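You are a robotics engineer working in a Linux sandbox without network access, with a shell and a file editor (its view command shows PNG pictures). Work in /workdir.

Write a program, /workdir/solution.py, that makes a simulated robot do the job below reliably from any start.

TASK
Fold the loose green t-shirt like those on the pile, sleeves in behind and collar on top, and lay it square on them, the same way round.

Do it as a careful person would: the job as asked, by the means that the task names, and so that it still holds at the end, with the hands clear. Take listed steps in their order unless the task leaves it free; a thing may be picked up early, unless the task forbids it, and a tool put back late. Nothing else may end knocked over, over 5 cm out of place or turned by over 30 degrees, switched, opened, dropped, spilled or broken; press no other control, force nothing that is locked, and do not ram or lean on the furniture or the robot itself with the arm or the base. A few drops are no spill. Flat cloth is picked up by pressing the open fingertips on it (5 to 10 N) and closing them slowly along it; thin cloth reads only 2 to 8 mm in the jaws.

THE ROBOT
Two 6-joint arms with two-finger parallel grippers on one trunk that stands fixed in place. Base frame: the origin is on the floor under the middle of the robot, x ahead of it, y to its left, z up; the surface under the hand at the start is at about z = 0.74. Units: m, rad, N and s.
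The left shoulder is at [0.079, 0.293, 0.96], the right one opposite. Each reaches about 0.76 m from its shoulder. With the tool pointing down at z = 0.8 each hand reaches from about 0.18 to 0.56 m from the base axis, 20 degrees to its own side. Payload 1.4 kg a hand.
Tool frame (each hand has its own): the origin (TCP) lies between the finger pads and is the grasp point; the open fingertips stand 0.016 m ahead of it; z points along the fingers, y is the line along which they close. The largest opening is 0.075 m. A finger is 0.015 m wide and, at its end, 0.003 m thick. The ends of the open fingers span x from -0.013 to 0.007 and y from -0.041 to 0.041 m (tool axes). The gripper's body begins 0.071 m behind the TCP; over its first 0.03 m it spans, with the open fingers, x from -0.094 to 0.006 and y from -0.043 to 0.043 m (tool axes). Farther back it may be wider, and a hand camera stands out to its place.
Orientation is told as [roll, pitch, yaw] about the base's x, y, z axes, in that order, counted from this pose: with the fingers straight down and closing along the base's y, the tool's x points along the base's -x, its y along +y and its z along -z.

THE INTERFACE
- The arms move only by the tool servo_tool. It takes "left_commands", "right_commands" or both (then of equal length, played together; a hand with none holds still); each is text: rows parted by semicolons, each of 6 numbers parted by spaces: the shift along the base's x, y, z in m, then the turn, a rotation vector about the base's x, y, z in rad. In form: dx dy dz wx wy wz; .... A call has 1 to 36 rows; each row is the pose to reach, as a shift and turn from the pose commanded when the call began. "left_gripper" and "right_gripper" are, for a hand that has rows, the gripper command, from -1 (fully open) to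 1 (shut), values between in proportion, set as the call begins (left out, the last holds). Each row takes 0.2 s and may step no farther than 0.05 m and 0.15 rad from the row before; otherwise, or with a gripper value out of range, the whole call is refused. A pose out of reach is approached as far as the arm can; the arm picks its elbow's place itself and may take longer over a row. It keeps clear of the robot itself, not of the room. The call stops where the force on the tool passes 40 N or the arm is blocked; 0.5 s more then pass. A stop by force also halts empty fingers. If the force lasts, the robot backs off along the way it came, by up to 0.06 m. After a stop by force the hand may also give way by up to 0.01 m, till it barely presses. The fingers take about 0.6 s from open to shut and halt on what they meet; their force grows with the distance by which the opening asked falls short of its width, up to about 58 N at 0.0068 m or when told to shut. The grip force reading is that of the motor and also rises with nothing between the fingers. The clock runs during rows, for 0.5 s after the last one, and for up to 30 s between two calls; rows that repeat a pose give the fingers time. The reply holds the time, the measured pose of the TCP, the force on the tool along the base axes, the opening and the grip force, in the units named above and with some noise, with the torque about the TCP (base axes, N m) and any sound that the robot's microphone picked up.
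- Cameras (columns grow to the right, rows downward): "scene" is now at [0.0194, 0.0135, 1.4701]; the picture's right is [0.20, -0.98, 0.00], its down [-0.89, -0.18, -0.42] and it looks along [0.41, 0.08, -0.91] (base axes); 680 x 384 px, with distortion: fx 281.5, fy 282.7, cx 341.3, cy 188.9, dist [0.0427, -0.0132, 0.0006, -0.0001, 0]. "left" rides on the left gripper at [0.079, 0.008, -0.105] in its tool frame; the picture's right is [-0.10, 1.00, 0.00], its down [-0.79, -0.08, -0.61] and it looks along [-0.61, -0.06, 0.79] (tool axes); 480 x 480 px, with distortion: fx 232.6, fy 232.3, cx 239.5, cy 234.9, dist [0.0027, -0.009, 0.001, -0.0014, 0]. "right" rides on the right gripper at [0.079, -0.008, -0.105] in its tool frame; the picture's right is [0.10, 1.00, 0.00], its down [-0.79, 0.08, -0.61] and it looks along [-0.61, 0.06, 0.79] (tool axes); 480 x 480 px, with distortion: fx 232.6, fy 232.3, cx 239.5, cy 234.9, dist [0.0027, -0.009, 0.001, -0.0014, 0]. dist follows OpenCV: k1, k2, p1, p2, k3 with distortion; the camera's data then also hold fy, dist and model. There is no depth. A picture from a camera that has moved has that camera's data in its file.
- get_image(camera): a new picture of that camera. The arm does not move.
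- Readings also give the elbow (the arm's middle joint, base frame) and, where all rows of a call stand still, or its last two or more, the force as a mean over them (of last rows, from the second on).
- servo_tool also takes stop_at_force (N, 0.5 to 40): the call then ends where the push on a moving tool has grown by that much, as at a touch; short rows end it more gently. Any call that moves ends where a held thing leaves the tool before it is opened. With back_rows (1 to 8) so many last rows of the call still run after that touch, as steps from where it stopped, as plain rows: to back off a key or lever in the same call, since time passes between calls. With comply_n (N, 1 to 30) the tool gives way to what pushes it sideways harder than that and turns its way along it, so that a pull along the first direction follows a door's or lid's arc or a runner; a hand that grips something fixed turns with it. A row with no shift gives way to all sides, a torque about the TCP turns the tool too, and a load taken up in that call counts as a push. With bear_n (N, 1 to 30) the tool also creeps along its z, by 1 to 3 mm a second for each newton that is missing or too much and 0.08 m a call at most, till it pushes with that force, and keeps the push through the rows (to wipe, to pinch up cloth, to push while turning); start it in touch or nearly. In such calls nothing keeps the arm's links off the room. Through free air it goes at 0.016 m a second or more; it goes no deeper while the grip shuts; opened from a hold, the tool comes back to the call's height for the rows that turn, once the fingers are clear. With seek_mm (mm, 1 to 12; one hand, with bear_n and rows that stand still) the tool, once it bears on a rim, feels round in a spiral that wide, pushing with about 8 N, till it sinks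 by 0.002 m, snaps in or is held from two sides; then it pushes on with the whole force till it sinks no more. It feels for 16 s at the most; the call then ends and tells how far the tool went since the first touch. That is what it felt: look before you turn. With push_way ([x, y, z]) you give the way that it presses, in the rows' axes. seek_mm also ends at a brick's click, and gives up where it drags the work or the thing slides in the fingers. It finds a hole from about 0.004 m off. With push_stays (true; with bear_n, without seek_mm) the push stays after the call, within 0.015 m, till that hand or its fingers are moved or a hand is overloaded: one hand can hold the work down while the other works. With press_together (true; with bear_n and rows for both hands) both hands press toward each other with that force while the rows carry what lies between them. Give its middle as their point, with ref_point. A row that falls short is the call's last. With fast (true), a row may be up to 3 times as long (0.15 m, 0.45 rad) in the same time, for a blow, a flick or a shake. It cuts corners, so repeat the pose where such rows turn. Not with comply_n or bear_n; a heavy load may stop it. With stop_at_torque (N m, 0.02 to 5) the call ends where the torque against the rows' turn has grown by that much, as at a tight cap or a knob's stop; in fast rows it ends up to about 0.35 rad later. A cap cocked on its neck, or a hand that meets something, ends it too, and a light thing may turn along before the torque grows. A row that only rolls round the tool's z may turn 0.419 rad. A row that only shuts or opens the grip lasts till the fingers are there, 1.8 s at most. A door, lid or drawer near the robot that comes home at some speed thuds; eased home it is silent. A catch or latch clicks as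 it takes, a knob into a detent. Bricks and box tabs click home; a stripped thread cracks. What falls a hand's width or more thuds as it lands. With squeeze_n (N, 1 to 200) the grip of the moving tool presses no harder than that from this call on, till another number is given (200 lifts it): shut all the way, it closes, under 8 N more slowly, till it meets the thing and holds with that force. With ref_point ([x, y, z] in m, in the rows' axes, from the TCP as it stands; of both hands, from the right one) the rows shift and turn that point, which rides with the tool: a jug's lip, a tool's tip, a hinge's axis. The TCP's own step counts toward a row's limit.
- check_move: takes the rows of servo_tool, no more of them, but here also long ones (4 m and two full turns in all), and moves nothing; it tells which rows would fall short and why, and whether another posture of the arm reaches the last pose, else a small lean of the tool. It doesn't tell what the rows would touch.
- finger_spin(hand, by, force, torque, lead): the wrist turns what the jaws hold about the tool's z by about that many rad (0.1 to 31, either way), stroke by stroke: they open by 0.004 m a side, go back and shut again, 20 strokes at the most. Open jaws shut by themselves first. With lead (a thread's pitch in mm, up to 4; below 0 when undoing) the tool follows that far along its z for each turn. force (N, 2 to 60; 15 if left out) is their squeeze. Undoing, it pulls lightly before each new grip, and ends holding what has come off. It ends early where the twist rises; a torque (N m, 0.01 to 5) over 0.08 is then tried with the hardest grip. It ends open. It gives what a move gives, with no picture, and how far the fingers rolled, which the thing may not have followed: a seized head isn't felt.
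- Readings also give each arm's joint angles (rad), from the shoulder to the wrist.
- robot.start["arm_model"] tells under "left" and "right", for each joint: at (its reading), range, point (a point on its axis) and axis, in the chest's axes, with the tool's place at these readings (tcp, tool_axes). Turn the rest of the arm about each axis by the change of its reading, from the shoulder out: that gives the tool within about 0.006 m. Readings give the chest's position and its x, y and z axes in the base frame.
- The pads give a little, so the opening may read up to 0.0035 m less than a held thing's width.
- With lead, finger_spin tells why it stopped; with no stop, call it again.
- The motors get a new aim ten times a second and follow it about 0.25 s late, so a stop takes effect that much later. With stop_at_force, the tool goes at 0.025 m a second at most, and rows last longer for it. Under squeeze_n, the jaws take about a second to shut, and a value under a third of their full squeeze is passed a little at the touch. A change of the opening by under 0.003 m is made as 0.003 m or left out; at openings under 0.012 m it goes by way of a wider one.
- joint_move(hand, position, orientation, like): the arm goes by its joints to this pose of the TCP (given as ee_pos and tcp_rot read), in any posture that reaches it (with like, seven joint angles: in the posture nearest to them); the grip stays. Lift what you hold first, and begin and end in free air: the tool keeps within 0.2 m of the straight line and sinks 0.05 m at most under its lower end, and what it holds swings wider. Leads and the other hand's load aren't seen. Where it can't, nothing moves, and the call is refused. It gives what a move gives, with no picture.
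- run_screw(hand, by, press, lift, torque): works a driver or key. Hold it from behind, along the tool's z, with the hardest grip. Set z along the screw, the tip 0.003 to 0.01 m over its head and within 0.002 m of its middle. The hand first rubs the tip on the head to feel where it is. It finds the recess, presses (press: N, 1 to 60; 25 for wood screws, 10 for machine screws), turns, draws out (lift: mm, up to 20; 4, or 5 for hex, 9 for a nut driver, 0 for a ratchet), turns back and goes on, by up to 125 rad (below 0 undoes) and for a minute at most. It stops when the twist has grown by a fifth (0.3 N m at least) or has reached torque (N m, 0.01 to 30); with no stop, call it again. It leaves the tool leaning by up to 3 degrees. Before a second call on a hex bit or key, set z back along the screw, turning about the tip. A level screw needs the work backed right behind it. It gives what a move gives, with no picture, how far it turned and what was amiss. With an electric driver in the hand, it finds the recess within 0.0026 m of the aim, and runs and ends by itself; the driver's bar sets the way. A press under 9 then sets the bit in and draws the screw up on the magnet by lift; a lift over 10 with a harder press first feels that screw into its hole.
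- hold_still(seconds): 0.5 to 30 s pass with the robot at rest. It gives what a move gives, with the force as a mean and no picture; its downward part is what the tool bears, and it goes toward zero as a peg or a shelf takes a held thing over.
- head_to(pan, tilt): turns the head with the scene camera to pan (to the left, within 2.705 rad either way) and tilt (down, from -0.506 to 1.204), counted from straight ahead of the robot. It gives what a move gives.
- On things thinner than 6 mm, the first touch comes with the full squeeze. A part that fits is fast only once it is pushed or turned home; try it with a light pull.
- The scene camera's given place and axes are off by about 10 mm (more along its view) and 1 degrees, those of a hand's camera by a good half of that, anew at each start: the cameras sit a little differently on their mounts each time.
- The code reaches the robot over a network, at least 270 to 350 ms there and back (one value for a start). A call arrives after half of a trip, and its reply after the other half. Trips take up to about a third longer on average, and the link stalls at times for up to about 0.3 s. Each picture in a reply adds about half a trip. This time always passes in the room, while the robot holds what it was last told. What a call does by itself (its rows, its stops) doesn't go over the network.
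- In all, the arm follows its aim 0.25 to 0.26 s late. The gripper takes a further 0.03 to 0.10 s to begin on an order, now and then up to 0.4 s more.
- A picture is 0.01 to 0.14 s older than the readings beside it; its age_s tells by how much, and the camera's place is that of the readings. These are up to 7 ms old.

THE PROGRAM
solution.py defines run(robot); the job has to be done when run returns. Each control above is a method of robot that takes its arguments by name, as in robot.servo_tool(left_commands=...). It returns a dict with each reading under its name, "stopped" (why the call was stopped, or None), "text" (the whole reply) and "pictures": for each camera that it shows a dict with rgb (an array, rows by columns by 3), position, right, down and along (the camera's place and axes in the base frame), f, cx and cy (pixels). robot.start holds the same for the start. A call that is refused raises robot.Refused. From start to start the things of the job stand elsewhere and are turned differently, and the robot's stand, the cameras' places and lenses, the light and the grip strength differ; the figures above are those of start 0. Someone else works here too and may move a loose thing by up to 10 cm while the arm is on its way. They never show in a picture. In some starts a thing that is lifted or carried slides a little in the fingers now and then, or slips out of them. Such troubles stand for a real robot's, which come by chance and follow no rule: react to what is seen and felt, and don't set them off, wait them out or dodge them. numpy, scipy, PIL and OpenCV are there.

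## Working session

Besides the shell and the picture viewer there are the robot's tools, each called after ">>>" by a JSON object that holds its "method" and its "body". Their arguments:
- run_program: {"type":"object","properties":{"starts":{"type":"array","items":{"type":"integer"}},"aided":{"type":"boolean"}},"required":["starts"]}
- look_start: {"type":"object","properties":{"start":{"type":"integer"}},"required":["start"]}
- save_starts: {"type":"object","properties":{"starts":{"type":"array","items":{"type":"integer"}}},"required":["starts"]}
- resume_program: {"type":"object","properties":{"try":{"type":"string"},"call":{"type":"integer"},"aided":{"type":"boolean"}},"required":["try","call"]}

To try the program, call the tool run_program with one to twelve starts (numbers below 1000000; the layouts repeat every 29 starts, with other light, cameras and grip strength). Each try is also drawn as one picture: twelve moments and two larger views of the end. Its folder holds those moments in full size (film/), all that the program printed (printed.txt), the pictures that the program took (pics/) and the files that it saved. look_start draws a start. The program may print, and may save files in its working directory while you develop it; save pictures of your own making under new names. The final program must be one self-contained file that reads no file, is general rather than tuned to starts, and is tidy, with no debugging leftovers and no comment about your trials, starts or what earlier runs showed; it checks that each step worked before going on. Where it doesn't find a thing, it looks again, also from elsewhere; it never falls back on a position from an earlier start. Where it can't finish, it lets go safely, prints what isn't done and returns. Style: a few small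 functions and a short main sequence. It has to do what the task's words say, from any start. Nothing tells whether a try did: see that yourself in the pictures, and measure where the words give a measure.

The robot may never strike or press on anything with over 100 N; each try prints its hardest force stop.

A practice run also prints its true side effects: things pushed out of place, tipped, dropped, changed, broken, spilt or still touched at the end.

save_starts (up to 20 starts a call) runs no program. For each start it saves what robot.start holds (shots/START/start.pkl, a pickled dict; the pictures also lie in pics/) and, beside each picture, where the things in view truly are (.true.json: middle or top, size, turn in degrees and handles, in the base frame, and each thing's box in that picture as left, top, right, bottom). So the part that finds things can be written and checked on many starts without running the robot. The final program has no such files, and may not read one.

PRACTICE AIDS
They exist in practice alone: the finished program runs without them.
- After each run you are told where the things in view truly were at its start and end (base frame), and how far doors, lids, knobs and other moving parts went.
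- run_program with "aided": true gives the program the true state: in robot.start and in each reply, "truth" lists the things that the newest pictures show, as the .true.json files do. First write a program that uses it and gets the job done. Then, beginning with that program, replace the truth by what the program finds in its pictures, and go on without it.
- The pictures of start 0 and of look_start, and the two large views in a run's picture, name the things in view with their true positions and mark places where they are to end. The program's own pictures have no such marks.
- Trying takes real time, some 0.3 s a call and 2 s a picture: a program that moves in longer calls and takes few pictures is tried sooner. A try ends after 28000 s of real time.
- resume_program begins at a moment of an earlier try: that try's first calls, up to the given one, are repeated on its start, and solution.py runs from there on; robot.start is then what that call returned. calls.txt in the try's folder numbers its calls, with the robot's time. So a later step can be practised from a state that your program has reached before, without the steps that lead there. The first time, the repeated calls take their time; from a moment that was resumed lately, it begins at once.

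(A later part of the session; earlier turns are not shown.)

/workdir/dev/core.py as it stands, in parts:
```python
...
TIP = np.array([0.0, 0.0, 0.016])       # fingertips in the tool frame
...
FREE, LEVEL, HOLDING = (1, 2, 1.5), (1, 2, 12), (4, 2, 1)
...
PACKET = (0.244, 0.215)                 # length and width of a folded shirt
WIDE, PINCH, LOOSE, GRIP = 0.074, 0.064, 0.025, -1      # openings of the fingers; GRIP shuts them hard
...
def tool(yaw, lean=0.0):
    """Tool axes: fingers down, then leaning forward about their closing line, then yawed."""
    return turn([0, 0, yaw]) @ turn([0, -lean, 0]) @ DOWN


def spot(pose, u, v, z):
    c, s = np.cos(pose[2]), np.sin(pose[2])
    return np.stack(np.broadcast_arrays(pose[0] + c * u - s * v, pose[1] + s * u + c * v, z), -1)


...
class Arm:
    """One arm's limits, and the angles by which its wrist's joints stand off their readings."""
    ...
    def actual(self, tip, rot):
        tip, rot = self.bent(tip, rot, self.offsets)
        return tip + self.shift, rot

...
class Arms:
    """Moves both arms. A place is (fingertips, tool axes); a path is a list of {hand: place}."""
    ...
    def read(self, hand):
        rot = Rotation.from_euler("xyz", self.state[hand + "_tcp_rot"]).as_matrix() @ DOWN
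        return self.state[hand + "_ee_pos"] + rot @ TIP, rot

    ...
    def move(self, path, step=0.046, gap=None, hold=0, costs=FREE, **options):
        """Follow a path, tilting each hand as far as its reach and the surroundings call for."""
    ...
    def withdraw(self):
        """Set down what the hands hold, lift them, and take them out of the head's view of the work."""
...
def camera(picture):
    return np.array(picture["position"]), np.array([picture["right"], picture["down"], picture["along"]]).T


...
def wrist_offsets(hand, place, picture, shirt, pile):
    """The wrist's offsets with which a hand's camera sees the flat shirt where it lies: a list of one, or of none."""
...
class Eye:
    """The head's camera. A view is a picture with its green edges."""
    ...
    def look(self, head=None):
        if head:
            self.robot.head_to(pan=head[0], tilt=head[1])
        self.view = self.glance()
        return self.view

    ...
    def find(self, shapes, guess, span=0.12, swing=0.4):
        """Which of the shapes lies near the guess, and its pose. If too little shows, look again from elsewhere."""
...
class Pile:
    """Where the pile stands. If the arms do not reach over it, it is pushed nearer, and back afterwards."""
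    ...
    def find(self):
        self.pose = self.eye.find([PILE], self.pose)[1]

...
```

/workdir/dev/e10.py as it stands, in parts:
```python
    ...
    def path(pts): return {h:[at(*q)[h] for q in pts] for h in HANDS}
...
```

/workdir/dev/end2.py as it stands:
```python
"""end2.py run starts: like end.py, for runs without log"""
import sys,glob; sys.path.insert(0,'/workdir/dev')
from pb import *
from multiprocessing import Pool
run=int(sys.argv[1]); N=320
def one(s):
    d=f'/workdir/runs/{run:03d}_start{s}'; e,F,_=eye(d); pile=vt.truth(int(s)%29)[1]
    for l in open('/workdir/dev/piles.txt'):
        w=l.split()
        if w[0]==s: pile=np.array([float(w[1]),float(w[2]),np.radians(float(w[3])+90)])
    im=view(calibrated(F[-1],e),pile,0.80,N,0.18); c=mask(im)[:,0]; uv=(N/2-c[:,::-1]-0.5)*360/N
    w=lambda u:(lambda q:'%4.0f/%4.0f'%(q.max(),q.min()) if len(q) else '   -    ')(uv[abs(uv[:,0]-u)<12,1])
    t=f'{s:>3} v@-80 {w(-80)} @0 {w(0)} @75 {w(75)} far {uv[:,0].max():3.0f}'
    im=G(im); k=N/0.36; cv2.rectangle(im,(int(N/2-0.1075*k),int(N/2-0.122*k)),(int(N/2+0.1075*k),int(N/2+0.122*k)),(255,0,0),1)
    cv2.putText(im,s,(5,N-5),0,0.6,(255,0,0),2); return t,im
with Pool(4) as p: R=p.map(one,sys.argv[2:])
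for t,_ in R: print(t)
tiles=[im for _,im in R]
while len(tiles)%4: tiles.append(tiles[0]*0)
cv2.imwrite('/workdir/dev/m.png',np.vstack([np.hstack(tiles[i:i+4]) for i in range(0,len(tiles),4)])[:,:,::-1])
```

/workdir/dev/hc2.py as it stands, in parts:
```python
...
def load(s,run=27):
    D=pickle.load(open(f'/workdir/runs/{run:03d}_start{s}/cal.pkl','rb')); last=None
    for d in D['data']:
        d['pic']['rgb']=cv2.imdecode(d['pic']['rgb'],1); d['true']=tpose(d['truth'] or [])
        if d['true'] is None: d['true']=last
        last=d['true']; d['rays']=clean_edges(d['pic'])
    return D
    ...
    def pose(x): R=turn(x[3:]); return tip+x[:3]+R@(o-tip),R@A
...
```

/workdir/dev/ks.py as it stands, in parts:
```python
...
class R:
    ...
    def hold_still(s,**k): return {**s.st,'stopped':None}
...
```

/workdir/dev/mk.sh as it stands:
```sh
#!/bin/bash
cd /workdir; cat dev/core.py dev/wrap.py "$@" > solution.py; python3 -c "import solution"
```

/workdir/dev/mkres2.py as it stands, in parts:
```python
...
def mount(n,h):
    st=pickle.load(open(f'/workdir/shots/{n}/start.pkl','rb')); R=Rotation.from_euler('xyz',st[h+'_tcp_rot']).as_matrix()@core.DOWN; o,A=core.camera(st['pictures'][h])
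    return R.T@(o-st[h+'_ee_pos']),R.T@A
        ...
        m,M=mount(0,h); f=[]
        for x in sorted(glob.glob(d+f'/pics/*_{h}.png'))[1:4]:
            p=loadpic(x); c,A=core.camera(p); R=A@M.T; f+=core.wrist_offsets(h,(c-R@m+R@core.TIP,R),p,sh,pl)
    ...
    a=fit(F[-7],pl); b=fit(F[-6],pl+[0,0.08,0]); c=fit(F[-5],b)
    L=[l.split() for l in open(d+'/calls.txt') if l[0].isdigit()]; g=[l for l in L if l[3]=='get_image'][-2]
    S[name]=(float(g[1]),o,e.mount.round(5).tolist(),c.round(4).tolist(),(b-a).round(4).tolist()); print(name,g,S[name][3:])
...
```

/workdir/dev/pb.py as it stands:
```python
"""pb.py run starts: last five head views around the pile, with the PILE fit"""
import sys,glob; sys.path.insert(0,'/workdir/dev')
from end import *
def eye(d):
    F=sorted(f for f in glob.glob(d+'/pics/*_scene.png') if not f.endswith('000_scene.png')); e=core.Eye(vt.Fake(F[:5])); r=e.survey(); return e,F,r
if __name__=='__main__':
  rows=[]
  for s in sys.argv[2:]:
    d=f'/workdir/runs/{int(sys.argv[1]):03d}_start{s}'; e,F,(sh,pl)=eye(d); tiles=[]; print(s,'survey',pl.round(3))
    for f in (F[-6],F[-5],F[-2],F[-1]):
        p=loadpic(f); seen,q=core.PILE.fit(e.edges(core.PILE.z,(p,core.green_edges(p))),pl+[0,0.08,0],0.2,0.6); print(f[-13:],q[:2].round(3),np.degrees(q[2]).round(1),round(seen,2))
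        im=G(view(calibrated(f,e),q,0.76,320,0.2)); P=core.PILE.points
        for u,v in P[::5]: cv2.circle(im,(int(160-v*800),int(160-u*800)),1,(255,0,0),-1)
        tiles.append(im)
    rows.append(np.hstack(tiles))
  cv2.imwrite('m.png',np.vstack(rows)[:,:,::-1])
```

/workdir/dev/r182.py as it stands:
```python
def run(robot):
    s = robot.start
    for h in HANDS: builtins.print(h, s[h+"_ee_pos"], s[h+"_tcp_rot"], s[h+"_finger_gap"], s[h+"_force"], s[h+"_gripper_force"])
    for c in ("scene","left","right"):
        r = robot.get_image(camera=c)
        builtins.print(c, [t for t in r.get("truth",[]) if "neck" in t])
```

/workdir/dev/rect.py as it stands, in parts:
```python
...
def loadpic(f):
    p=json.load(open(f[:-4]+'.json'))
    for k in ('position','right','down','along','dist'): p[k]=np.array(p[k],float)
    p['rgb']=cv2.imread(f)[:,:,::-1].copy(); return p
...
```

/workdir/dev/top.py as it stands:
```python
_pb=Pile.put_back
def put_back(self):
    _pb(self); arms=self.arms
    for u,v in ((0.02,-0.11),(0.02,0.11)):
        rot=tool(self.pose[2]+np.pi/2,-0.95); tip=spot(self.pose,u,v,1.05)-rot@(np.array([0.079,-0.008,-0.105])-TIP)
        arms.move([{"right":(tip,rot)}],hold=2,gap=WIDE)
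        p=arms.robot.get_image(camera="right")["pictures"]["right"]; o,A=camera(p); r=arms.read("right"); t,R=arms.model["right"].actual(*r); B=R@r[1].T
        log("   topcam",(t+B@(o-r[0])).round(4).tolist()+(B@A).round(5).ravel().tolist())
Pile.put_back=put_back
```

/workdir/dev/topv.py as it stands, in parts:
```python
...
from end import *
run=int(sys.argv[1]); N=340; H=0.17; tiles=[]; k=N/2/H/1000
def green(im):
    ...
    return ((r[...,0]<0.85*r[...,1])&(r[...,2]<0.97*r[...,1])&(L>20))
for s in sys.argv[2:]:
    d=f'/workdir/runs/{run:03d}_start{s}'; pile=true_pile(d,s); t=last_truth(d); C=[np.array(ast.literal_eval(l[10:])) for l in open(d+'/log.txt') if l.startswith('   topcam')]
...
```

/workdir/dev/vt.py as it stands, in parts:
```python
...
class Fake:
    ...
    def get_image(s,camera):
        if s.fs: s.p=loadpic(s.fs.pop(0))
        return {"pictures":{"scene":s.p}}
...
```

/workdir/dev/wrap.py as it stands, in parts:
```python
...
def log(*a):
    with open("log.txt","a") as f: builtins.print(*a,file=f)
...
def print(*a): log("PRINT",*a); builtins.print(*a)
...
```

>>> {"method": "run_program", "body": {"starts": [193,194,195,196,197,198,199,200,201,202,203,204]}}

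```text
start 193: the program ran to its end; ended at 220 s after 80 calls; force stops 0; side effects: none; picture: runs/060_start193/film.png
truly, at the start (base frame, m): green t-shirt middle [0.456, 0.066, 0.742], its own corners (two of the hem, then the upper outer ends) [[0.189, 0.238, 0.742], [0.204, -0.127, 0.743], [0.594, -0.203, 0.743], [0.571, 0.346, 0.743]], the middle of its top edge [0.68, 0.075, 0.742], 100% lying open; folded green t-shirt middle [0.378, -0.414, 0.771], turned -111.0 degrees; folded green t-shirt middle [0.374, -0.406, 0.75], turned -114.0 degrees
truly, at the end (base frame, m): green t-shirt middle [0.381, -0.41, 0.796], its own corners (two of the hem, then the upper outer ends) [[0.493, -0.418, 0.79], [0.466, -0.457, 0.793], [0.445, -0.406, 0.811], [0.45, -0.431, 0.806]], the middle of its top edge [0.477, -0.462, 0.783], 28% lying open; folded green t-shirt middle [0.376, -0.416, 0.771], turned -112.0 degrees; folded green t-shirt middle [0.372, -0.41, 0.75], turned -115.0 degrees

start 194: the program ran to its end; ended at 215 s after 79 calls; force stops 0; side effects: none; picture: runs/060_start194/film.png
truly, at the start (base frame, m): green t-shirt middle [0.472, 0.137, 0.742], its own corners (two of the hem, then the upper outer ends) [[0.187, 0.277, 0.742], [0.244, -0.083, 0.743], [0.64, -0.114, 0.743], [0.554, 0.428, 0.743]], the middle of its top edge [0.693, 0.172, 0.742], 100% lying open; folded green t-shirt middle [0.472, -0.346, 0.771], turned -94.0 degrees; folded green t-shirt middle [0.467, -0.339, 0.75], turned -97.0 degrees
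truly, at the end (base frame, m): green t-shirt middle [0.453, -0.351, 0.798], its own corners (two of the hem, then the upper outer ends) [[0.565, -0.34, 0.792], [0.541, -0.392, 0.793], [0.511, -0.33, 0.808], [0.504, -0.363, 0.802]], the middle of its top edge [0.563, -0.376, 0.783], 27% lying open; folded green t-shirt middle [0.461, -0.349, 0.771], turned -95.0 degrees; folded green t-shirt middle [0.456, -0.346, 0.75], turned -96.0 degrees

start 195: the program ran to its end; ended at 181 s after 67 calls; force stops 0; side effects: none; picture: runs/060_start195/film.png
truly, at the start (base frame, m): green t-shirt middle [0.471, 0.13, 0.742], its own corners (two of the hem, then the upper outer ends) [[0.181, 0.259, 0.742], [0.251, -0.099, 0.743], [0.648, -0.116, 0.743], [0.543, 0.423, 0.743]], the middle of its top edge [0.691, 0.172, 0.742], 100% lying open; folded green t-shirt middle [0.309, -0.29, 0.771], turned -81.0 degrees; folded green t-shirt middle [0.302, -0.285, 0.75], turned -83.0 degrees
truly, at the end (base frame, m): green t-shirt middle [0.302, -0.291, 0.797], its own corners (two of the hem, then the upper outer ends) [[0.381, -0.206, 0.798], [0.396, -0.316, 0.786], [0.353, -0.234, 0.806], [0.347, -0.316, 0.79]], the middle of its top edge [0.424, -0.27, 0.783], 27% lying open; folded green t-shirt middle [0.309, -0.29, 0.771], turned -81.0 degrees; folded green t-shirt middle [0.302, -0.285, 0.75], turned -83.0 degrees

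start 196: the program ran to its end; ended at 179 s after 67 calls; force stops 0; side effects: none; picture: runs/060_start196/film.png
truly, at the start (base frame, m): green t-shirt middle [0.446, 0.082, 0.742], its own corners (two of the hem, then the upper outer ends) [[0.205, 0.288, 0.742], [0.17, -0.075, 0.743], [0.546, -0.203, 0.743], [0.599, 0.343, 0.743]], the middle of its top edge [0.669, 0.06, 0.742], 100% lying open; folded green t-shirt middle [0.355, -0.37, 0.771], turned -80.0 degrees; folded green t-shirt middle [0.348, -0.366, 0.75], turned -83.0 degrees
truly, at the end (base frame, m): green t-shirt middle [0.351, -0.368, 0.797], its own corners (two of the hem, then the upper outer ends) [[0.446, -0.319, 0.799], [0.441, -0.359, 0.794], [0.392, -0.316, 0.806], [0.375, -0.368, 0.796]], the middle of its top edge [0.471, -0.35, 0.783], 26% lying open; folded green t-shirt middle [0.355, -0.37, 0.771], turned -80.0 degrees; folded green t-shirt middle [0.348, -0.366, 0.75], turned -83.0 degrees

start 197: the program ran to its end; ended at 232 s after 81 calls; force stops 0; side effects: none; picture: runs/060_start197/film.png
truly, at the start (base frame, m): green t-shirt middle [0.516, 0.067, 0.742], its own corners (two of the hem, then the upper outer ends) [[0.235, 0.215, 0.742], [0.282, -0.147, 0.743], [0.677, -0.189, 0.743], [0.607, 0.355, 0.743]], the middle of its top edge [0.738, 0.095, 0.742], 100% lying open; folded green t-shirt middle [0.46, -0.434, 0.771], turned -80.0 degrees; folded green t-shirt middle [0.453, -0.43, 0.75], turned -83.0 degrees
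truly, at the end (base frame, m): green t-shirt middle [0.448, -0.44, 0.795], its own corners (two of the hem, then the upper outer ends) [[0.541, -0.393, 0.783], [0.541, -0.438, 0.802], [0.513, -0.406, 0.807], [0.5, -0.453, 0.804]], the middle of its top edge [0.566, -0.407, 0.782], 29% lying open; folded green t-shirt middle [0.451, -0.441, 0.771], turned -81.0 degrees; folded green t-shirt middle [0.445, -0.441, 0.75], turned -83.0 degrees

start 198: the program ran to its end; ended at 176 s after 67 calls; force stops 0; side effects: none; picture: runs/060_start198/film.png
truly, at the start (base frame, m): green t-shirt middle [0.495, 0.101, 0.742], its own corners (two of the hem, then the upper outer ends) [[0.215, 0.25, 0.742], [0.259, -0.112, 0.743], [0.654, -0.156, 0.743], [0.587, 0.389, 0.743]], the middle of its top edge [0.717, 0.128, 0.742], 100% lying open; folded green t-shirt middle [0.411, -0.358, 0.771], turned -91.0 degrees; folded green t-shirt middle [0.405, -0.352, 0.75], turned -94.0 degrees
truly, at the end (base frame, m): green t-shirt middle [0.406, -0.358, 0.796], its own corners (two of the hem, then the upper outer ends) [[0.509, -0.345, 0.798], [0.502, -0.366, 0.805], [0.463, -0.346, 0.807], [0.451, -0.358, 0.786]], the middle of its top edge [0.523, -0.357, 0.784], 28% lying open; folded green t-shirt middle [0.411, -0.358, 0.771], turned -91.0 degrees; folded green t-shirt middle [0.405, -0.352, 0.75], turned -94.0 degrees

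start 199: the program ran to its end; ended at 190 s after 67 calls; force stops 0; side effects: none; picture: runs/060_start199/film.png
truly, at the start (base frame, m): green t-shirt middle [0.448, 0.076, 0.742], its own corners (two of the hem, then the upper outer ends) [[0.176, 0.24, 0.742], [0.202, -0.124, 0.743], [0.594, -0.188, 0.743], [0.555, 0.359, 0.743]], the middle of its top edge [0.671, 0.092, 0.742], 100% lying open; folded green t-shirt middle [0.317, -0.402, 0.771], turned -95.0 degrees; folded green t-shirt middle [0.312, -0.395, 0.75], turned -98.0 degrees
truly, at the end (base frame, m): green t-shirt middle [0.317, -0.401, 0.796], its own corners (two of the hem, then the upper outer ends) [[0.432, -0.395, 0.791], [0.404, -0.437, 0.804], [0.365, -0.361, 0.8], [0.382, -0.414, 0.794]], the middle of its top edge [0.43, -0.421, 0.788], 27% lying open; folded green t-shirt middle [0.317, -0.401, 0.771], turned -95.0 degrees; folded green t-shirt middle [0.312, -0.395, 0.75], turned -98.0 degrees

start 200: the program ran to its end; ended at 218 s after 79 calls; force stops 0; side effects: none; picture: runs/060_start200/film.png
truly, at the start (base frame, m): green t-shirt middle [0.46, 0.102, 0.742], its own corners (two of the hem, then the upper outer ends) [[0.167, 0.224, 0.742], [0.246, -0.132, 0.743], [0.643, -0.139, 0.743], [0.524, 0.397, 0.743]], the middle of its top edge [0.679, 0.15, 0.742], 100% lying open; folded green t-shirt middle [0.311, -0.365, 0.771], turned -71.0 degrees; folded green t-shirt middle [0.304, -0.362, 0.75], turned -74.0 degrees
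truly, at the end (base frame, m): green t-shirt middle [0.314, -0.372, 0.798], its own corners (two of the hem, then the upper outer ends) [[0.399, -0.313, 0.789], [0.384, -0.353, 0.805], [0.343, -0.308, 0.806], [0.361, -0.37, 0.804]], the middle of its top edge [0.432, -0.355, 0.783], 26% lying open; folded green t-shirt middle [0.323, -0.365, 0.771], turned -74.0 degrees; folded green t-shirt middle [0.314, -0.365, 0.75], turned -75.0 degrees

start 201: the program ran to its end; ended at 180 s after 67 calls; force stops 0; side effects: none; picture: runs/060_start201/film.png
truly, at the start (base frame, m): green t-shirt middle [0.464, 0.091, 0.742], its own corners (two of the hem, then the upper outer ends) [[0.186, 0.244, 0.742], [0.225, -0.118, 0.743], [0.62, -0.168, 0.743], [0.56, 0.377, 0.743]], the middle of its top edge [0.687, 0.115, 0.742], 100% lying open; folded green t-shirt middle [0.358, -0.348, 0.771], turned -102.0 degrees; folded green t-shirt middle [0.353, -0.341, 0.75], turned -104.0 degrees
truly, at the end (base frame, m): green t-shirt middle [0.357, -0.346, 0.798], its own corners (two of the hem, then the upper outer ends) [[0.455, -0.35, 0.794], [0.448, -0.417, 0.799], [0.423, -0.337, 0.802], [0.397, -0.369, 0.786]], the middle of its top edge [0.474, -0.376, 0.781], 27% lying open; folded green t-shirt middle [0.358, -0.348, 0.771], turned -102.0 degrees; folded green t-shirt middle [0.353, -0.341, 0.75], turned -104.0 degrees

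start 202: the program ran to its end; ended at 219 s after 80 calls; force stops 0; side effects: none; picture: runs/060_start202/film.png
truly, at the start (base frame, m): green t-shirt middle [0.455, 0.061, 0.742], its own corners (two of the hem, then the upper outer ends) [[0.183, 0.225, 0.742], [0.209, -0.138, 0.743], [0.601, -0.204, 0.743], [0.562, 0.344, 0.743]], the middle of its top edge [0.679, 0.077, 0.742], 100% lying open; folded green t-shirt middle [0.405, -0.43, 0.771], turned -69.0 degrees; folded green t-shirt middle [0.397, -0.427, 0.75], turned -71.0 degrees
truly, at the end (base frame, m): green t-shirt middle [0.417, -0.431, 0.797], its own corners (two of the hem, then the upper outer ends) [[0.483, -0.351, 0.787], [0.489, -0.41, 0.796], [0.456, -0.377, 0.801], [0.484, -0.405, 0.79]], the middle of its top edge [0.539, -0.398, 0.779], 30% lying open; folded green t-shirt middle [0.421, -0.432, 0.771], turned -70.0 degrees; folded green t-shirt middle [0.413, -0.432, 0.75], turned -72.0 degrees

start 203: the program ran to its end; ended at 218 s after 79 calls; force stops 0; side effects: none; picture: runs/060_start203/film.png
truly, at the start (base frame, m): green t-shirt middle [0.451, 0.04, 0.742], its own corners (two of the hem, then the upper outer ends) [[0.183, 0.209, 0.742], [0.201, -0.155, 0.743], [0.591, -0.227, 0.743], [0.564, 0.321, 0.743]], the middle of its top edge [0.675, 0.052, 0.742], 100% lying open; folded green t-shirt middle [0.274, -0.411, 0.771], turned -86.0 degrees; folded green t-shirt middle [0.268, -0.406, 0.75], turned -88.0 degrees
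truly, at the end (base frame, m): green t-shirt middle [0.302, -0.419, 0.798], its own corners (two of the hem, then the upper outer ends) [[0.393, -0.36, 0.789], [0.384, -0.44, 0.796], [0.365, -0.377, 0.8], [0.352, -0.432, 0.794]], the middle of its top edge [0.425, -0.409, 0.779], 28% lying open; folded green t-shirt middle [0.304, -0.416, 0.771], turned -84.0 degrees; folded green t-shirt middle [0.297, -0.416, 0.75], turned -87.0 degrees

start 204: the program ran to its end; ended at 180 s after 68 calls; force stops 0; side effects: none; picture: runs/060_start204/film.png
truly, at the start (base frame, m): green t-shirt middle [0.553, 0.141, 0.742], its own corners (two of the hem, then the upper outer ends) [[0.281, 0.304, 0.742], [0.308, -0.06, 0.743], [0.7, -0.123, 0.743], [0.659, 0.425, 0.743]], the middle of its top edge [0.776, 0.158, 0.742], 100% lying open; folded green t-shirt middle [0.444, -0.317, 0.771], turned -94.0 degrees; folded green t-shirt middle [0.438, -0.311, 0.75], turned -97.0 degrees
truly, at the end (base frame, m): green t-shirt middle [0.433, -0.316, 0.797], its own corners (two of the hem, then the upper outer ends) [[0.532, -0.299, 0.794], [0.503, -0.342, 0.79], [0.496, -0.274, 0.804], [0.484, -0.339, 0.805]], the middle of its top edge [0.561, -0.322, 0.782], 28% lying open; folded green t-shirt middle [0.444, -0.317, 0.771], turned -94.0 degrees; folded green t-shirt middle [0.438, -0.311, 0.75], turned -97.0 degrees
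```

```bash
cd /workdir && cat >> dev/piles.txt <<E
193 0.376 -0.416 -112
194 0.461 -0.349 -95
197 0.451 -0.441 -81
200 0.323 -0.365 -74
202 0.421 -0.432 -70
203 0.304 -0.416 -84
E
python3 dev/end2.py 60 193 194 195 196 197 198 199 200 201 202 203 204
```

```text
193 v@-80  111/ -91 @0  121/ -95 @75  125/-101 far 121
194 v@-80  111/-103 @0  114/-113 @75  109/-114 far 122
195 v@-80  115/ -95 @0  119/-106 @75  116/-106 far 120
196 v@-80  120/-107 @0  123/ -95 @75  123/ -95 far 123
197 v@-80  121/-105 @0  127/-105 @75  134/-105 far 128
198 v@-80  119/-109 @0  121/-104 @75  121/-109 far 119
199 v@-80  116/ -98 @0  119/-104 @75  119/-113 far 130
200 v@-80  119/-102 @0  122/-105 @75  121/-101 far 111
201 v@-80  111/ -96 @0  113/-100 @75  111/-106 far 127
202 v@-80  125/-105 @0  129/-105 @75  140/-102 far 124
203 v@-80  118/-100 @0  119/-104 @75  119/-103 far 116
204 v@-80  111/ -98 @0  113/ -96 @75  118/ -95 far 110
```

View /workdir/dev/m.png

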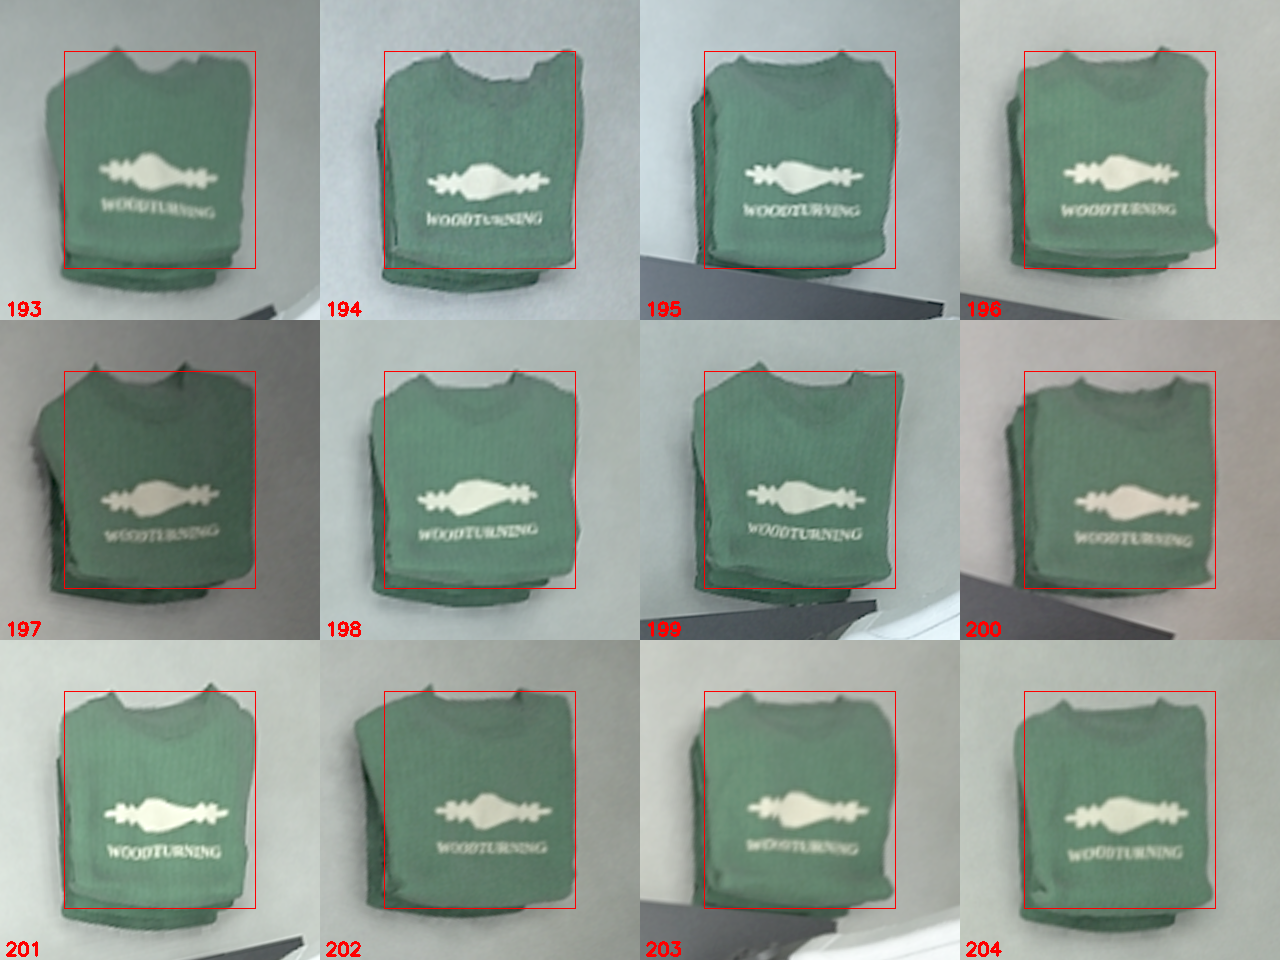

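```bash
cd /workdir && cat > dev/mkres3.py <<'E'
"""mkres3.py dirs: calibration of unaided runs, keyed by layout and lens -> states3.py"""
import sys,glob,pickle,json; sys.path.insert(0,'/workdir/dev')
from pb import *
from scipy.spatial.transform import Rotation
from multiprocessing import Pool
def mount(n,h):
    st=pickle.load(open(f'/workdir/shots/{n}/start.pkl','rb')); R=Rotation.from_euler('xyz',st[h+'_tcp_rot']).as_matrix()@core.DOWN; o,A=core.camera(st['pictures'][h])
    return R.T@(o-st[h+'_ee_pos']),R.T@A
def one(name):
    d='/workdir/runs/'+name; e,F,(sh,pl)=eye(d); o=[]
    for h in core.HANDS:
        m,M=mount(0,h); f=[]
        for x in sorted(glob.glob(d+f'/pics/*_{h}.png'))[1:4]:
            p=loadpic(x); c,A=core.camera(p); R=A@M.T; f+=core.wrist_offsets(h,(c-R@m+R@core.TIP,R),p,sh,pl)
        o+=np.median(f,0).round(5).tolist()
    L=[l.split() for l in open(d+'/calls.txt') if l[0].isdigit()]
    print(name,'last call',L[-1][:2],'pictures at',[l[0] for l in L if l[3]=='get_image'][-9:])
    return name,(loadpic(F[0])['f'],o,e.mount.round(5).tolist(),pl.round(4).tolist())
with Pool(4) as p: S=dict(p.map(one,sys.argv[1:]))
open('/workdir/dev/states3.py','w').write('STATES='+repr(S)+'''
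def restore(robot):
    arms,eye=Arms(robot),Eye(robot); arms.state.update(robot.hold_still(seconds=0.5)); f=eye.look()[0]["f"]
    name=min(STATES,key=lambda k:abs(STATES[k][0]-f)); _,o,m,p=STATES[name]; log("resumed",name); log("   offsets",np.degrees(o).round(1).tolist()); log("   mount",m)
    arms.model={"left":Arm("left",o[:3]),"right":Arm("right",o[3:])}; eye.mount=np.array(m)
    return arms,eye,Pile(arms,eye,np.array(p))
''')
E
python3 dev/mkres3.py 060_start197 060_start202 060_start193 060_start199 055_start182 055_start187 053_start178 053_start180
cat > dev/r3.py <<'E'
def resumed(robot):
    arms,eye,pile=restore(robot); pile.find(); pile.put_back()
core_run=resumed
E
dev/mk.sh dev/top.py dev/states3.py dev/r3.py; head -c 900 dev/states3.py
```

```text
060_start193 last call ['80', '219.7'] pictures at ['47', '49', '55', '60', '62', '64', '70', '74', '80']
053_start178 last call ['81', '228.7'] pictures at ['48', '50', '56', '61', '63', '65', '71', '75', '81']
060_start202 last call ['80', '218.5'] pictures at ['47', '49', '55', '60', '62', '64', '70', '74', '80']
055_start182 last call ['79', '219.6'] pictures at ['47', '49', '54', '59', '61', '63', '69', '73', '79']
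060_start199 last call ['67', '189.6'] pictures at ['29', '37', '39', '47', '49', '54', '56', '62', '66']
055_start187 last call ['80', '223.6'] pictures at ['47', '49', '55', '60', '62', '64', '70', '74', '80']
060_start197 last call ['81', '231.5'] pictures at ['48', '50', '56', '61', '63', '65', '71', '75', '81']
053_start180 last call ['79', '213.0'] pictures at ['47', '49', '54', '59', '61', '63', '69', '73', '79']
STATES={'060_start197': (251.8, [0.01501, 0.01915, -0.1018, -0.02382, -0.045, 0.04843], [0.00505, 0.00404, -0.02051, 0.01025, 0.00854, 0.00056], [0.4621, -0.4335, 0.1813]), '060_start202': (293.2, [0.01201, 0.01732, 0.04496, -0.0662, -0.02775, 0.06625], [-0.0021, 0.01026, -0.00832, -0.00553, -0.0262, -0.00862], [0.4064, -0.4301, 0.372]), '060_start193': (253.6, [-0.03864, -0.02122, 0.09706, 0.04663, -0.00525, -0.02428], [0.00238, 0.00599, -0.00603, 0.00331, 0.01692, 0.01472], [0.3808, -0.4118, -0.3553]), '060_start199': (279.2, [0.01967, -0.02865, 0.00308, -0.00283, 0.0047, -0.04946], [0.00826, 0.0061, -0.00825, -0.00673, -0.01076, 0.01051], [0.3173, -0.4018, -0.0925]), '055_start182': (242.5, [0.039, -0.00534, 0.03406, -0.08007, -0.01987, 0.01158], [0.00072, -0.00609, 0.00803, 0.02328, -0.00272, -0.00434], [0.4007, -0.4123, 0.52]), '055_start187': (277.2, [-0.01213, 0.01464, 0.06088, -0
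```

>>> {"method": "resume_program", "body": {"try": "060_start202", "call": 80, "aided": true}}

```text
start 202: the program ran to its end; ended at 230 s after 6 calls; force stops 0; side effects: none; picture: runs/061_start202/film.png
truly, at the start (base frame, m): green t-shirt middle [0.455, 0.061, 0.742], its own corners (two of the hem, then the upper outer ends) [[0.183, 0.225, 0.742], [0.209, -0.138, 0.743], [0.601, -0.204, 0.743], [0.562, 0.344, 0.743]], the middle of its top edge [0.679, 0.077, 0.742], 100% lying open; folded green t-shirt middle [0.405, -0.43, 0.771], turned -69.0 degrees; folded green t-shirt middle [0.397, -0.427, 0.75], turned -71.0 degrees
truly, at the end (base frame, m): green t-shirt middle [0.417, -0.431, 0.797], its own corners (two of the hem, then the upper outer ends) [[0.483, -0.351, 0.787], [0.489, -0.41, 0.796], [0.456, -0.377, 0.801], [0.484, -0.405, 0.79]], the middle of its top edge [0.539, -0.398, 0.779], 30% lying open; folded green t-shirt middle [0.421, -0.432, 0.771], turned -70.0 degrees; folded green t-shirt middle [0.413, -0.432, 0.75], turned -72.0 degrees
```

>>> {"method": "resume_program", "body": {"try": "060_start197", "call": 81, "aided": true}}

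```text
start 197: the program ran to its end; ended at 244 s after 6 calls; force stops 0; side effects: none; picture: runs/062_start197/film.png
truly, at the start (base frame, m): green t-shirt middle [0.516, 0.067, 0.742], its own corners (two of the hem, then the upper outer ends) [[0.235, 0.215, 0.742], [0.282, -0.147, 0.743], [0.677, -0.189, 0.743], [0.607, 0.355, 0.743]], the middle of its top edge [0.738, 0.095, 0.742], 100% lying open; folded green t-shirt middle [0.46, -0.434, 0.771], turned -80.0 degrees; folded green t-shirt middle [0.453, -0.43, 0.75], turned -83.0 degrees
truly, at the end (base frame, m): green t-shirt middle [0.448, -0.44, 0.795], its own corners (two of the hem, then the upper outer ends) [[0.541, -0.393, 0.783], [0.541, -0.438, 0.802], [0.513, -0.406, 0.807], [0.5, -0.453, 0.804]], the middle of its top edge [0.566, -0.407, 0.782], 29% lying open; folded green t-shirt middle [0.451, -0.441, 0.771], turned -81.0 degrees; folded green t-shirt middle [0.445, -0.441, 0.75], turned -83.0 degrees
```

```bash
cd /workdir && sed -i 's/^run=int(sys.argv\[1\]); N=340/N=340/; s/^for s in sys.argv\[2:\]:/for run,s in [(int(a.split(":")[0]),s) for a in sys.argv[1:] for s in a.split(":")[1].split(",")]:/' dev/topv.py && python3 dev/topv.py 61:202 62:197 && python3 - <<'E'
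import cv2,glob,numpy as np
T=[cv2.imread(f) for r in ('061_start202','062_start197') for f in sorted(glob.glob(f'/workdir/runs/{r}/pics/*_right.png'))[-2:]]
m=cv2.imread('/workdir/dev/m.png'); T=cv2.resize(np.hstack(T),(1360,340)); T=(255*(T/255.)**0.7).astype(np.uint8)
cv2.imwrite('/workdir/dev/m1.png',np.vstack([m,T]))
E
```

```text
202 L  21  103  108  118  123    2 | R   3   41 -110 -110 -112 -113 | width 235 neck [123.  -8.]
197 L  20  107  114  119    1   42 | R -11   40 -107 -107 -110  nan | width 228 neck [119.  16.]
```

View /workdir/dev/m1.png

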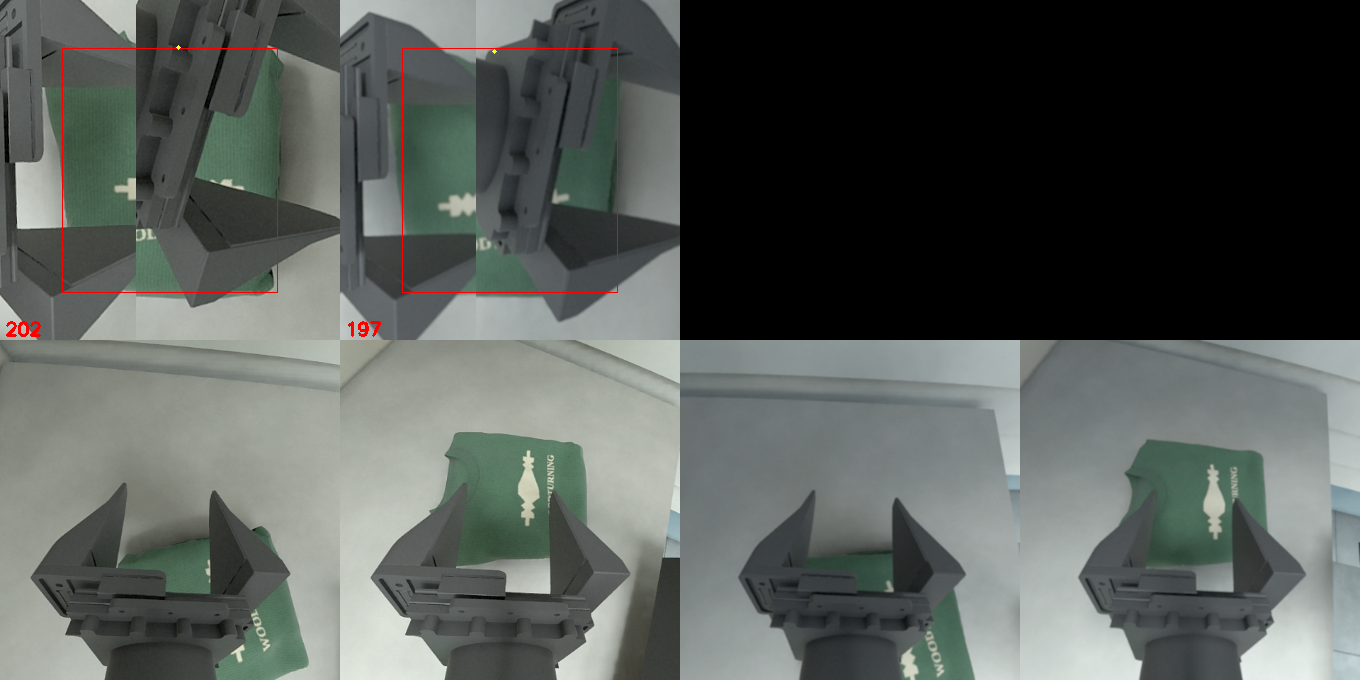

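```bash
cd /workdir && cat > dev/r4.py <<'E'
def tops(arms,pose):
    for u,v in ((0.05,-0.11),(0.05,0.11)):
        rot=tool(pose[2]+np.pi/2,-0.95); tip=spot(pose,u,v,1.05)-rot@(np.array([0.079,-0.008,-0.105])-TIP)
        arms.move([{"right":(tip,rot)}],hold=2,gap=WIDE)
        p=arms.robot.get_image(camera="right")["pictures"]["right"]; o,A=camera(p); r=arms.read("right"); t,R=arms.model["right"].actual(*r); B=R@r[1].T
        log("   topcam",(t+B@(o-r[0])).round(4).tolist()+(B@A).round(5).ravel().tolist())
def nudge(arms,pose,side,inward=0.0,u=0.075,gap=0.04):
    def at(clear,z):
        return {"right":(spot(pose,u,side*(PACKET[1]/2+0.004+clear),z),tool(pose[2]+side*np.pi/2,-0.2))}
    arms.move([at(0.06,0.9),at(0.06,0.8)],gap=gap,costs=LEVEL)
    arms.move([at(0.055,0.77),at(-inward,0.77)],step=0.012,costs=LEVEL,hold=2)
    arms.robot.get_image(camera="right"); arms.robot.get_image(camera="scene")
    arms.move([at(0.045,0.77),at(0.06,0.9)],step=0.03,costs=LEVEL)
def resumed(robot):
    arms,eye,pile=restore(robot)
    t=[t for t in robot.get_image(camera="scene")["truth"] if "yaw" in t and t["centre"][2]>0.76][0]; pose=np.array([*t["centre"][:2],np.radians(t["yaw"]+90)])
    nudge(arms,pose,1); tops(arms,pose); arms.withdraw(); eye.look()
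core_run=resumed
E
dev/mk.sh dev/states3.py dev/r4.py
```

```text
(no output)
```

>>> {"method": "resume_program", "body": {"try": "060_start202", "call": 80, "aided": true}}

```text
start 202: the program ran to its end; ended at 248 s after 14 calls; force stops 0; side effects: none; picture: runs/063_start202/film.png
truly, at the start (base frame, m): green t-shirt middle [0.455, 0.061, 0.742], its own corners (two of the hem, then the upper outer ends) [[0.183, 0.225, 0.742], [0.209, -0.138, 0.743], [0.601, -0.204, 0.743], [0.562, 0.344, 0.743]], the middle of its top edge [0.679, 0.077, 0.742], 100% lying open; folded green t-shirt middle [0.405, -0.43, 0.771], turned -69.0 degrees; folded green t-shirt middle [0.397, -0.427, 0.75], turned -71.0 degrees
truly, at the end (base frame, m): green t-shirt middle [0.417, -0.436, 0.797], its own corners (two of the hem, then the upper outer ends) [[0.486, -0.358, 0.786], [0.49, -0.418, 0.795], [0.458, -0.384, 0.801], [0.485, -0.413, 0.79]], the middle of its top edge [0.541, -0.407, 0.779], 30% lying open; folded green t-shirt middle [0.421, -0.435, 0.771], turned -71.0 degrees; folded green t-shirt middle [0.413, -0.433, 0.75], turned -72.0 degrees
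```

```bash
cd /workdir && cat > dev/nv.py <<'E'
import cv2,glob,numpy as np,sys
d=glob.glob(f'/workdir/runs/{int(sys.argv[1]):03d}_*')[0]; F=sorted(glob.glob(d+'/pics/*.png')); T=[]
for f in F:
    im=cv2.imread(f)
    if 'scene' in f: im=im[110:280,440:610]
    im=cv2.resize(im,(340,340),interpolation=cv2.INTER_CUBIC); im=(255*(im/255.)**0.7).astype(np.uint8); cv2.putText(im,f[-13:-4],(5,20),0,0.6,(0,0,255),2); T.append(im)
while len(T)%4: T.append(T[0]*0)
cv2.imwrite('/workdir/dev/m1.png',np.vstack([np.hstack(T[i:i+4]) for i in range(0,len(T),4)]))
E
python3 dev/topv.py 61:202 63:202; python3 dev/nv.py 63; cut -c1-260 runs/063_start202/log.txt
```

```text
202 L  21  103  108  118  123    2 | R   3   41 -110 -110 -112 -113 | width 235 neck [123.  -8.]
202 L  49   -3  105  113  119  116 | R-104   37 -114 -115 -116 -119 | width 237 neck [123. -13.]
start -1
1 hold_ resumed/restore t=220.0 
2 get_i resumed/restore t=None 
   truth {'centre': [0.417, -0.431, 0.797], 'top_z': 0.818, 'own_corners': [[0.483, -0.351, 0.787], [0.489, -0.41, 0.796], [0.456, -0.377, 0.801], [0.484, -0.405, 0.79]], 'lies_open': 0.3, 'neck': [0.539, -0.398, 0.779]}
   pile [0.421, -0.432, 20.0]
resumed 060_start202
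   offsets [0.7, 1.0, 2.6, -3.8, -1.6, 3.8]
   mount [-0.0021, 0.01026, -0.00832, -0.00553, -0.0262, -0.00862]
3 get_i resumed t=None 
   truth {'centre': [0.417, -0.431, 0.797], 'top_z': 0.818, 'own_corners': [[0.483, -0.351, 0.787], [0.489, -0.41, 0.796], [0.456, -0.377, 0.801], [0.484, -0.405, 0.79]], 'lies_open': 0.3, 'neck': [0.539, -0.398, 0.779]}
   pile [0.421, -0.432, 20.0]
4 servo resumed/nudge t=227.1  | r n26 [ 0.426 -0.243  0.802] e[-1  1  0] w[0 0 0] F[0.7, 0.8, 1.2] gap 0.0413
5 servo resumed/nudge t=230.5  | r n13 [ 0.449 -0.301  0.771] e[ 0  2 -1] w[0 0 0] F[-1.6, 0.2, 0.4] gap 0.0417
6 get_iH resumed/nudge t=None 
   truth {'centre': [0.417, -0.435, 0.797], 'top_z': 0.818, 'own_corners': [[0.486, -0.356, 0.786], [0.49, -0.417, 0.795], [0.458, -0.383, 0.801], [0.485, -0.412, 0.79]], 'lies_open': 0.29, 'neck': [0.54, -0.406, 0.779]}
   pile [0.421, -0.435, 19.0]
7 get_i resumed/nudge t=None 
   truth {'centre': [0.417, -0.436, 0.797], 'top_z': 0.818, 'own_corners': [[0.486, -0.357, 0.786], [0.49, -0.418, 0.795], [0.458, -0.383, 0.801], [0.485, -0.412, 0.79]], 'lies_open': 0.29, 'neck': [0.541, -0.407, 0.779]}
   pile [0.421, -0.435, 19.0]
8 servo resumed/nudge t=234.1  | r n9 [ 0.428 -0.246  0.901] e[ 1 -2  0] w[0 0 0] F[0.4, -1.2, -1.8] gap 0.0413
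9 servo resumed/tops t=237.6  | r n13 [ 0.509 -0.578  0.92 ] e[0 0 0] w[1 0 0] F[-3.3, 1.1, 0.4] gap 0.0745
10 get_iH resumed/tops t=None 
   truth {'centre': [0.417, -0.436, 0.797], 'top_z': 0.818, 'own_corners': [[0.486, -0.358, 0.786], [0.49, -0.418, 0.795], [0.458, -0.384, 0.801], [0.485, -0.413, 0.79]], 'lies_open': 0.3, 'neck': [0.541, -0.407, 0.779]}
   pile [0.421, -0.435, 19.0]
   topcam [0.5127, -0.5372, 1.0563, -0.99017, -0.13928, 0.00977, -0.13921, 0.97899, -0.14923, 0.01128, -0.14913, -0.98871]
11 servo resumed/tops t=240.9  | r n10 [ 0.431 -0.368  0.915] e[0 0 0] w[0 0 0] F[-0.1, 0.1, -0.4] gap 0.0745
12 get_iH resumed/tops t=None 
   truth {'centre': [0.417, -0.436, 0.797], 'top_z': 0.818, 'own_corners': [[0.486, -0.358, 0.786], [0.49, -0.418, 0.795], [0.458, -0.384, 0.801], [0.485, -0.413, 0.79]], 'lies_open': 0.3, 'neck': [0.541, -0.407, 0.779]}
   pile [0.421, -0.435, 19.0]
   topcam [0.4304, -0.311, 1.0498, -0.91538, -0.40031, 0.04307, -0.39438, 0.86961, -0.29693, 0.08135, -0.28879, -0.95392]
13 servo resumed/withdraw t=247.3  | l n25 [0.269 0.56  0.921] e[1 0 0] w[0 0 0] F[-0.6, -1.5, -0.5] gap 0.0265 | r n25 [ 0.247 -0.64   0.954] e[-1 -2  3] w[0 0 0] F[-1.2, 3.3, -1.5] gap 0.0745
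14 get_i resumed t=None 
   truth {'centre': [0.417, -0.436, 0.797], 'top_z': 0.818, 'own_corners': [[0.486, -0.358, 0.786], [0.49, -0.418, 0.795], [0.458, -0.384, 0.801], [0.485, -0.413, 0.79]], 'lies_open': 0.3, 'neck': [0.541, -0.407, 0.779]}
   pile [0.421, -0.435, 19.0]
```

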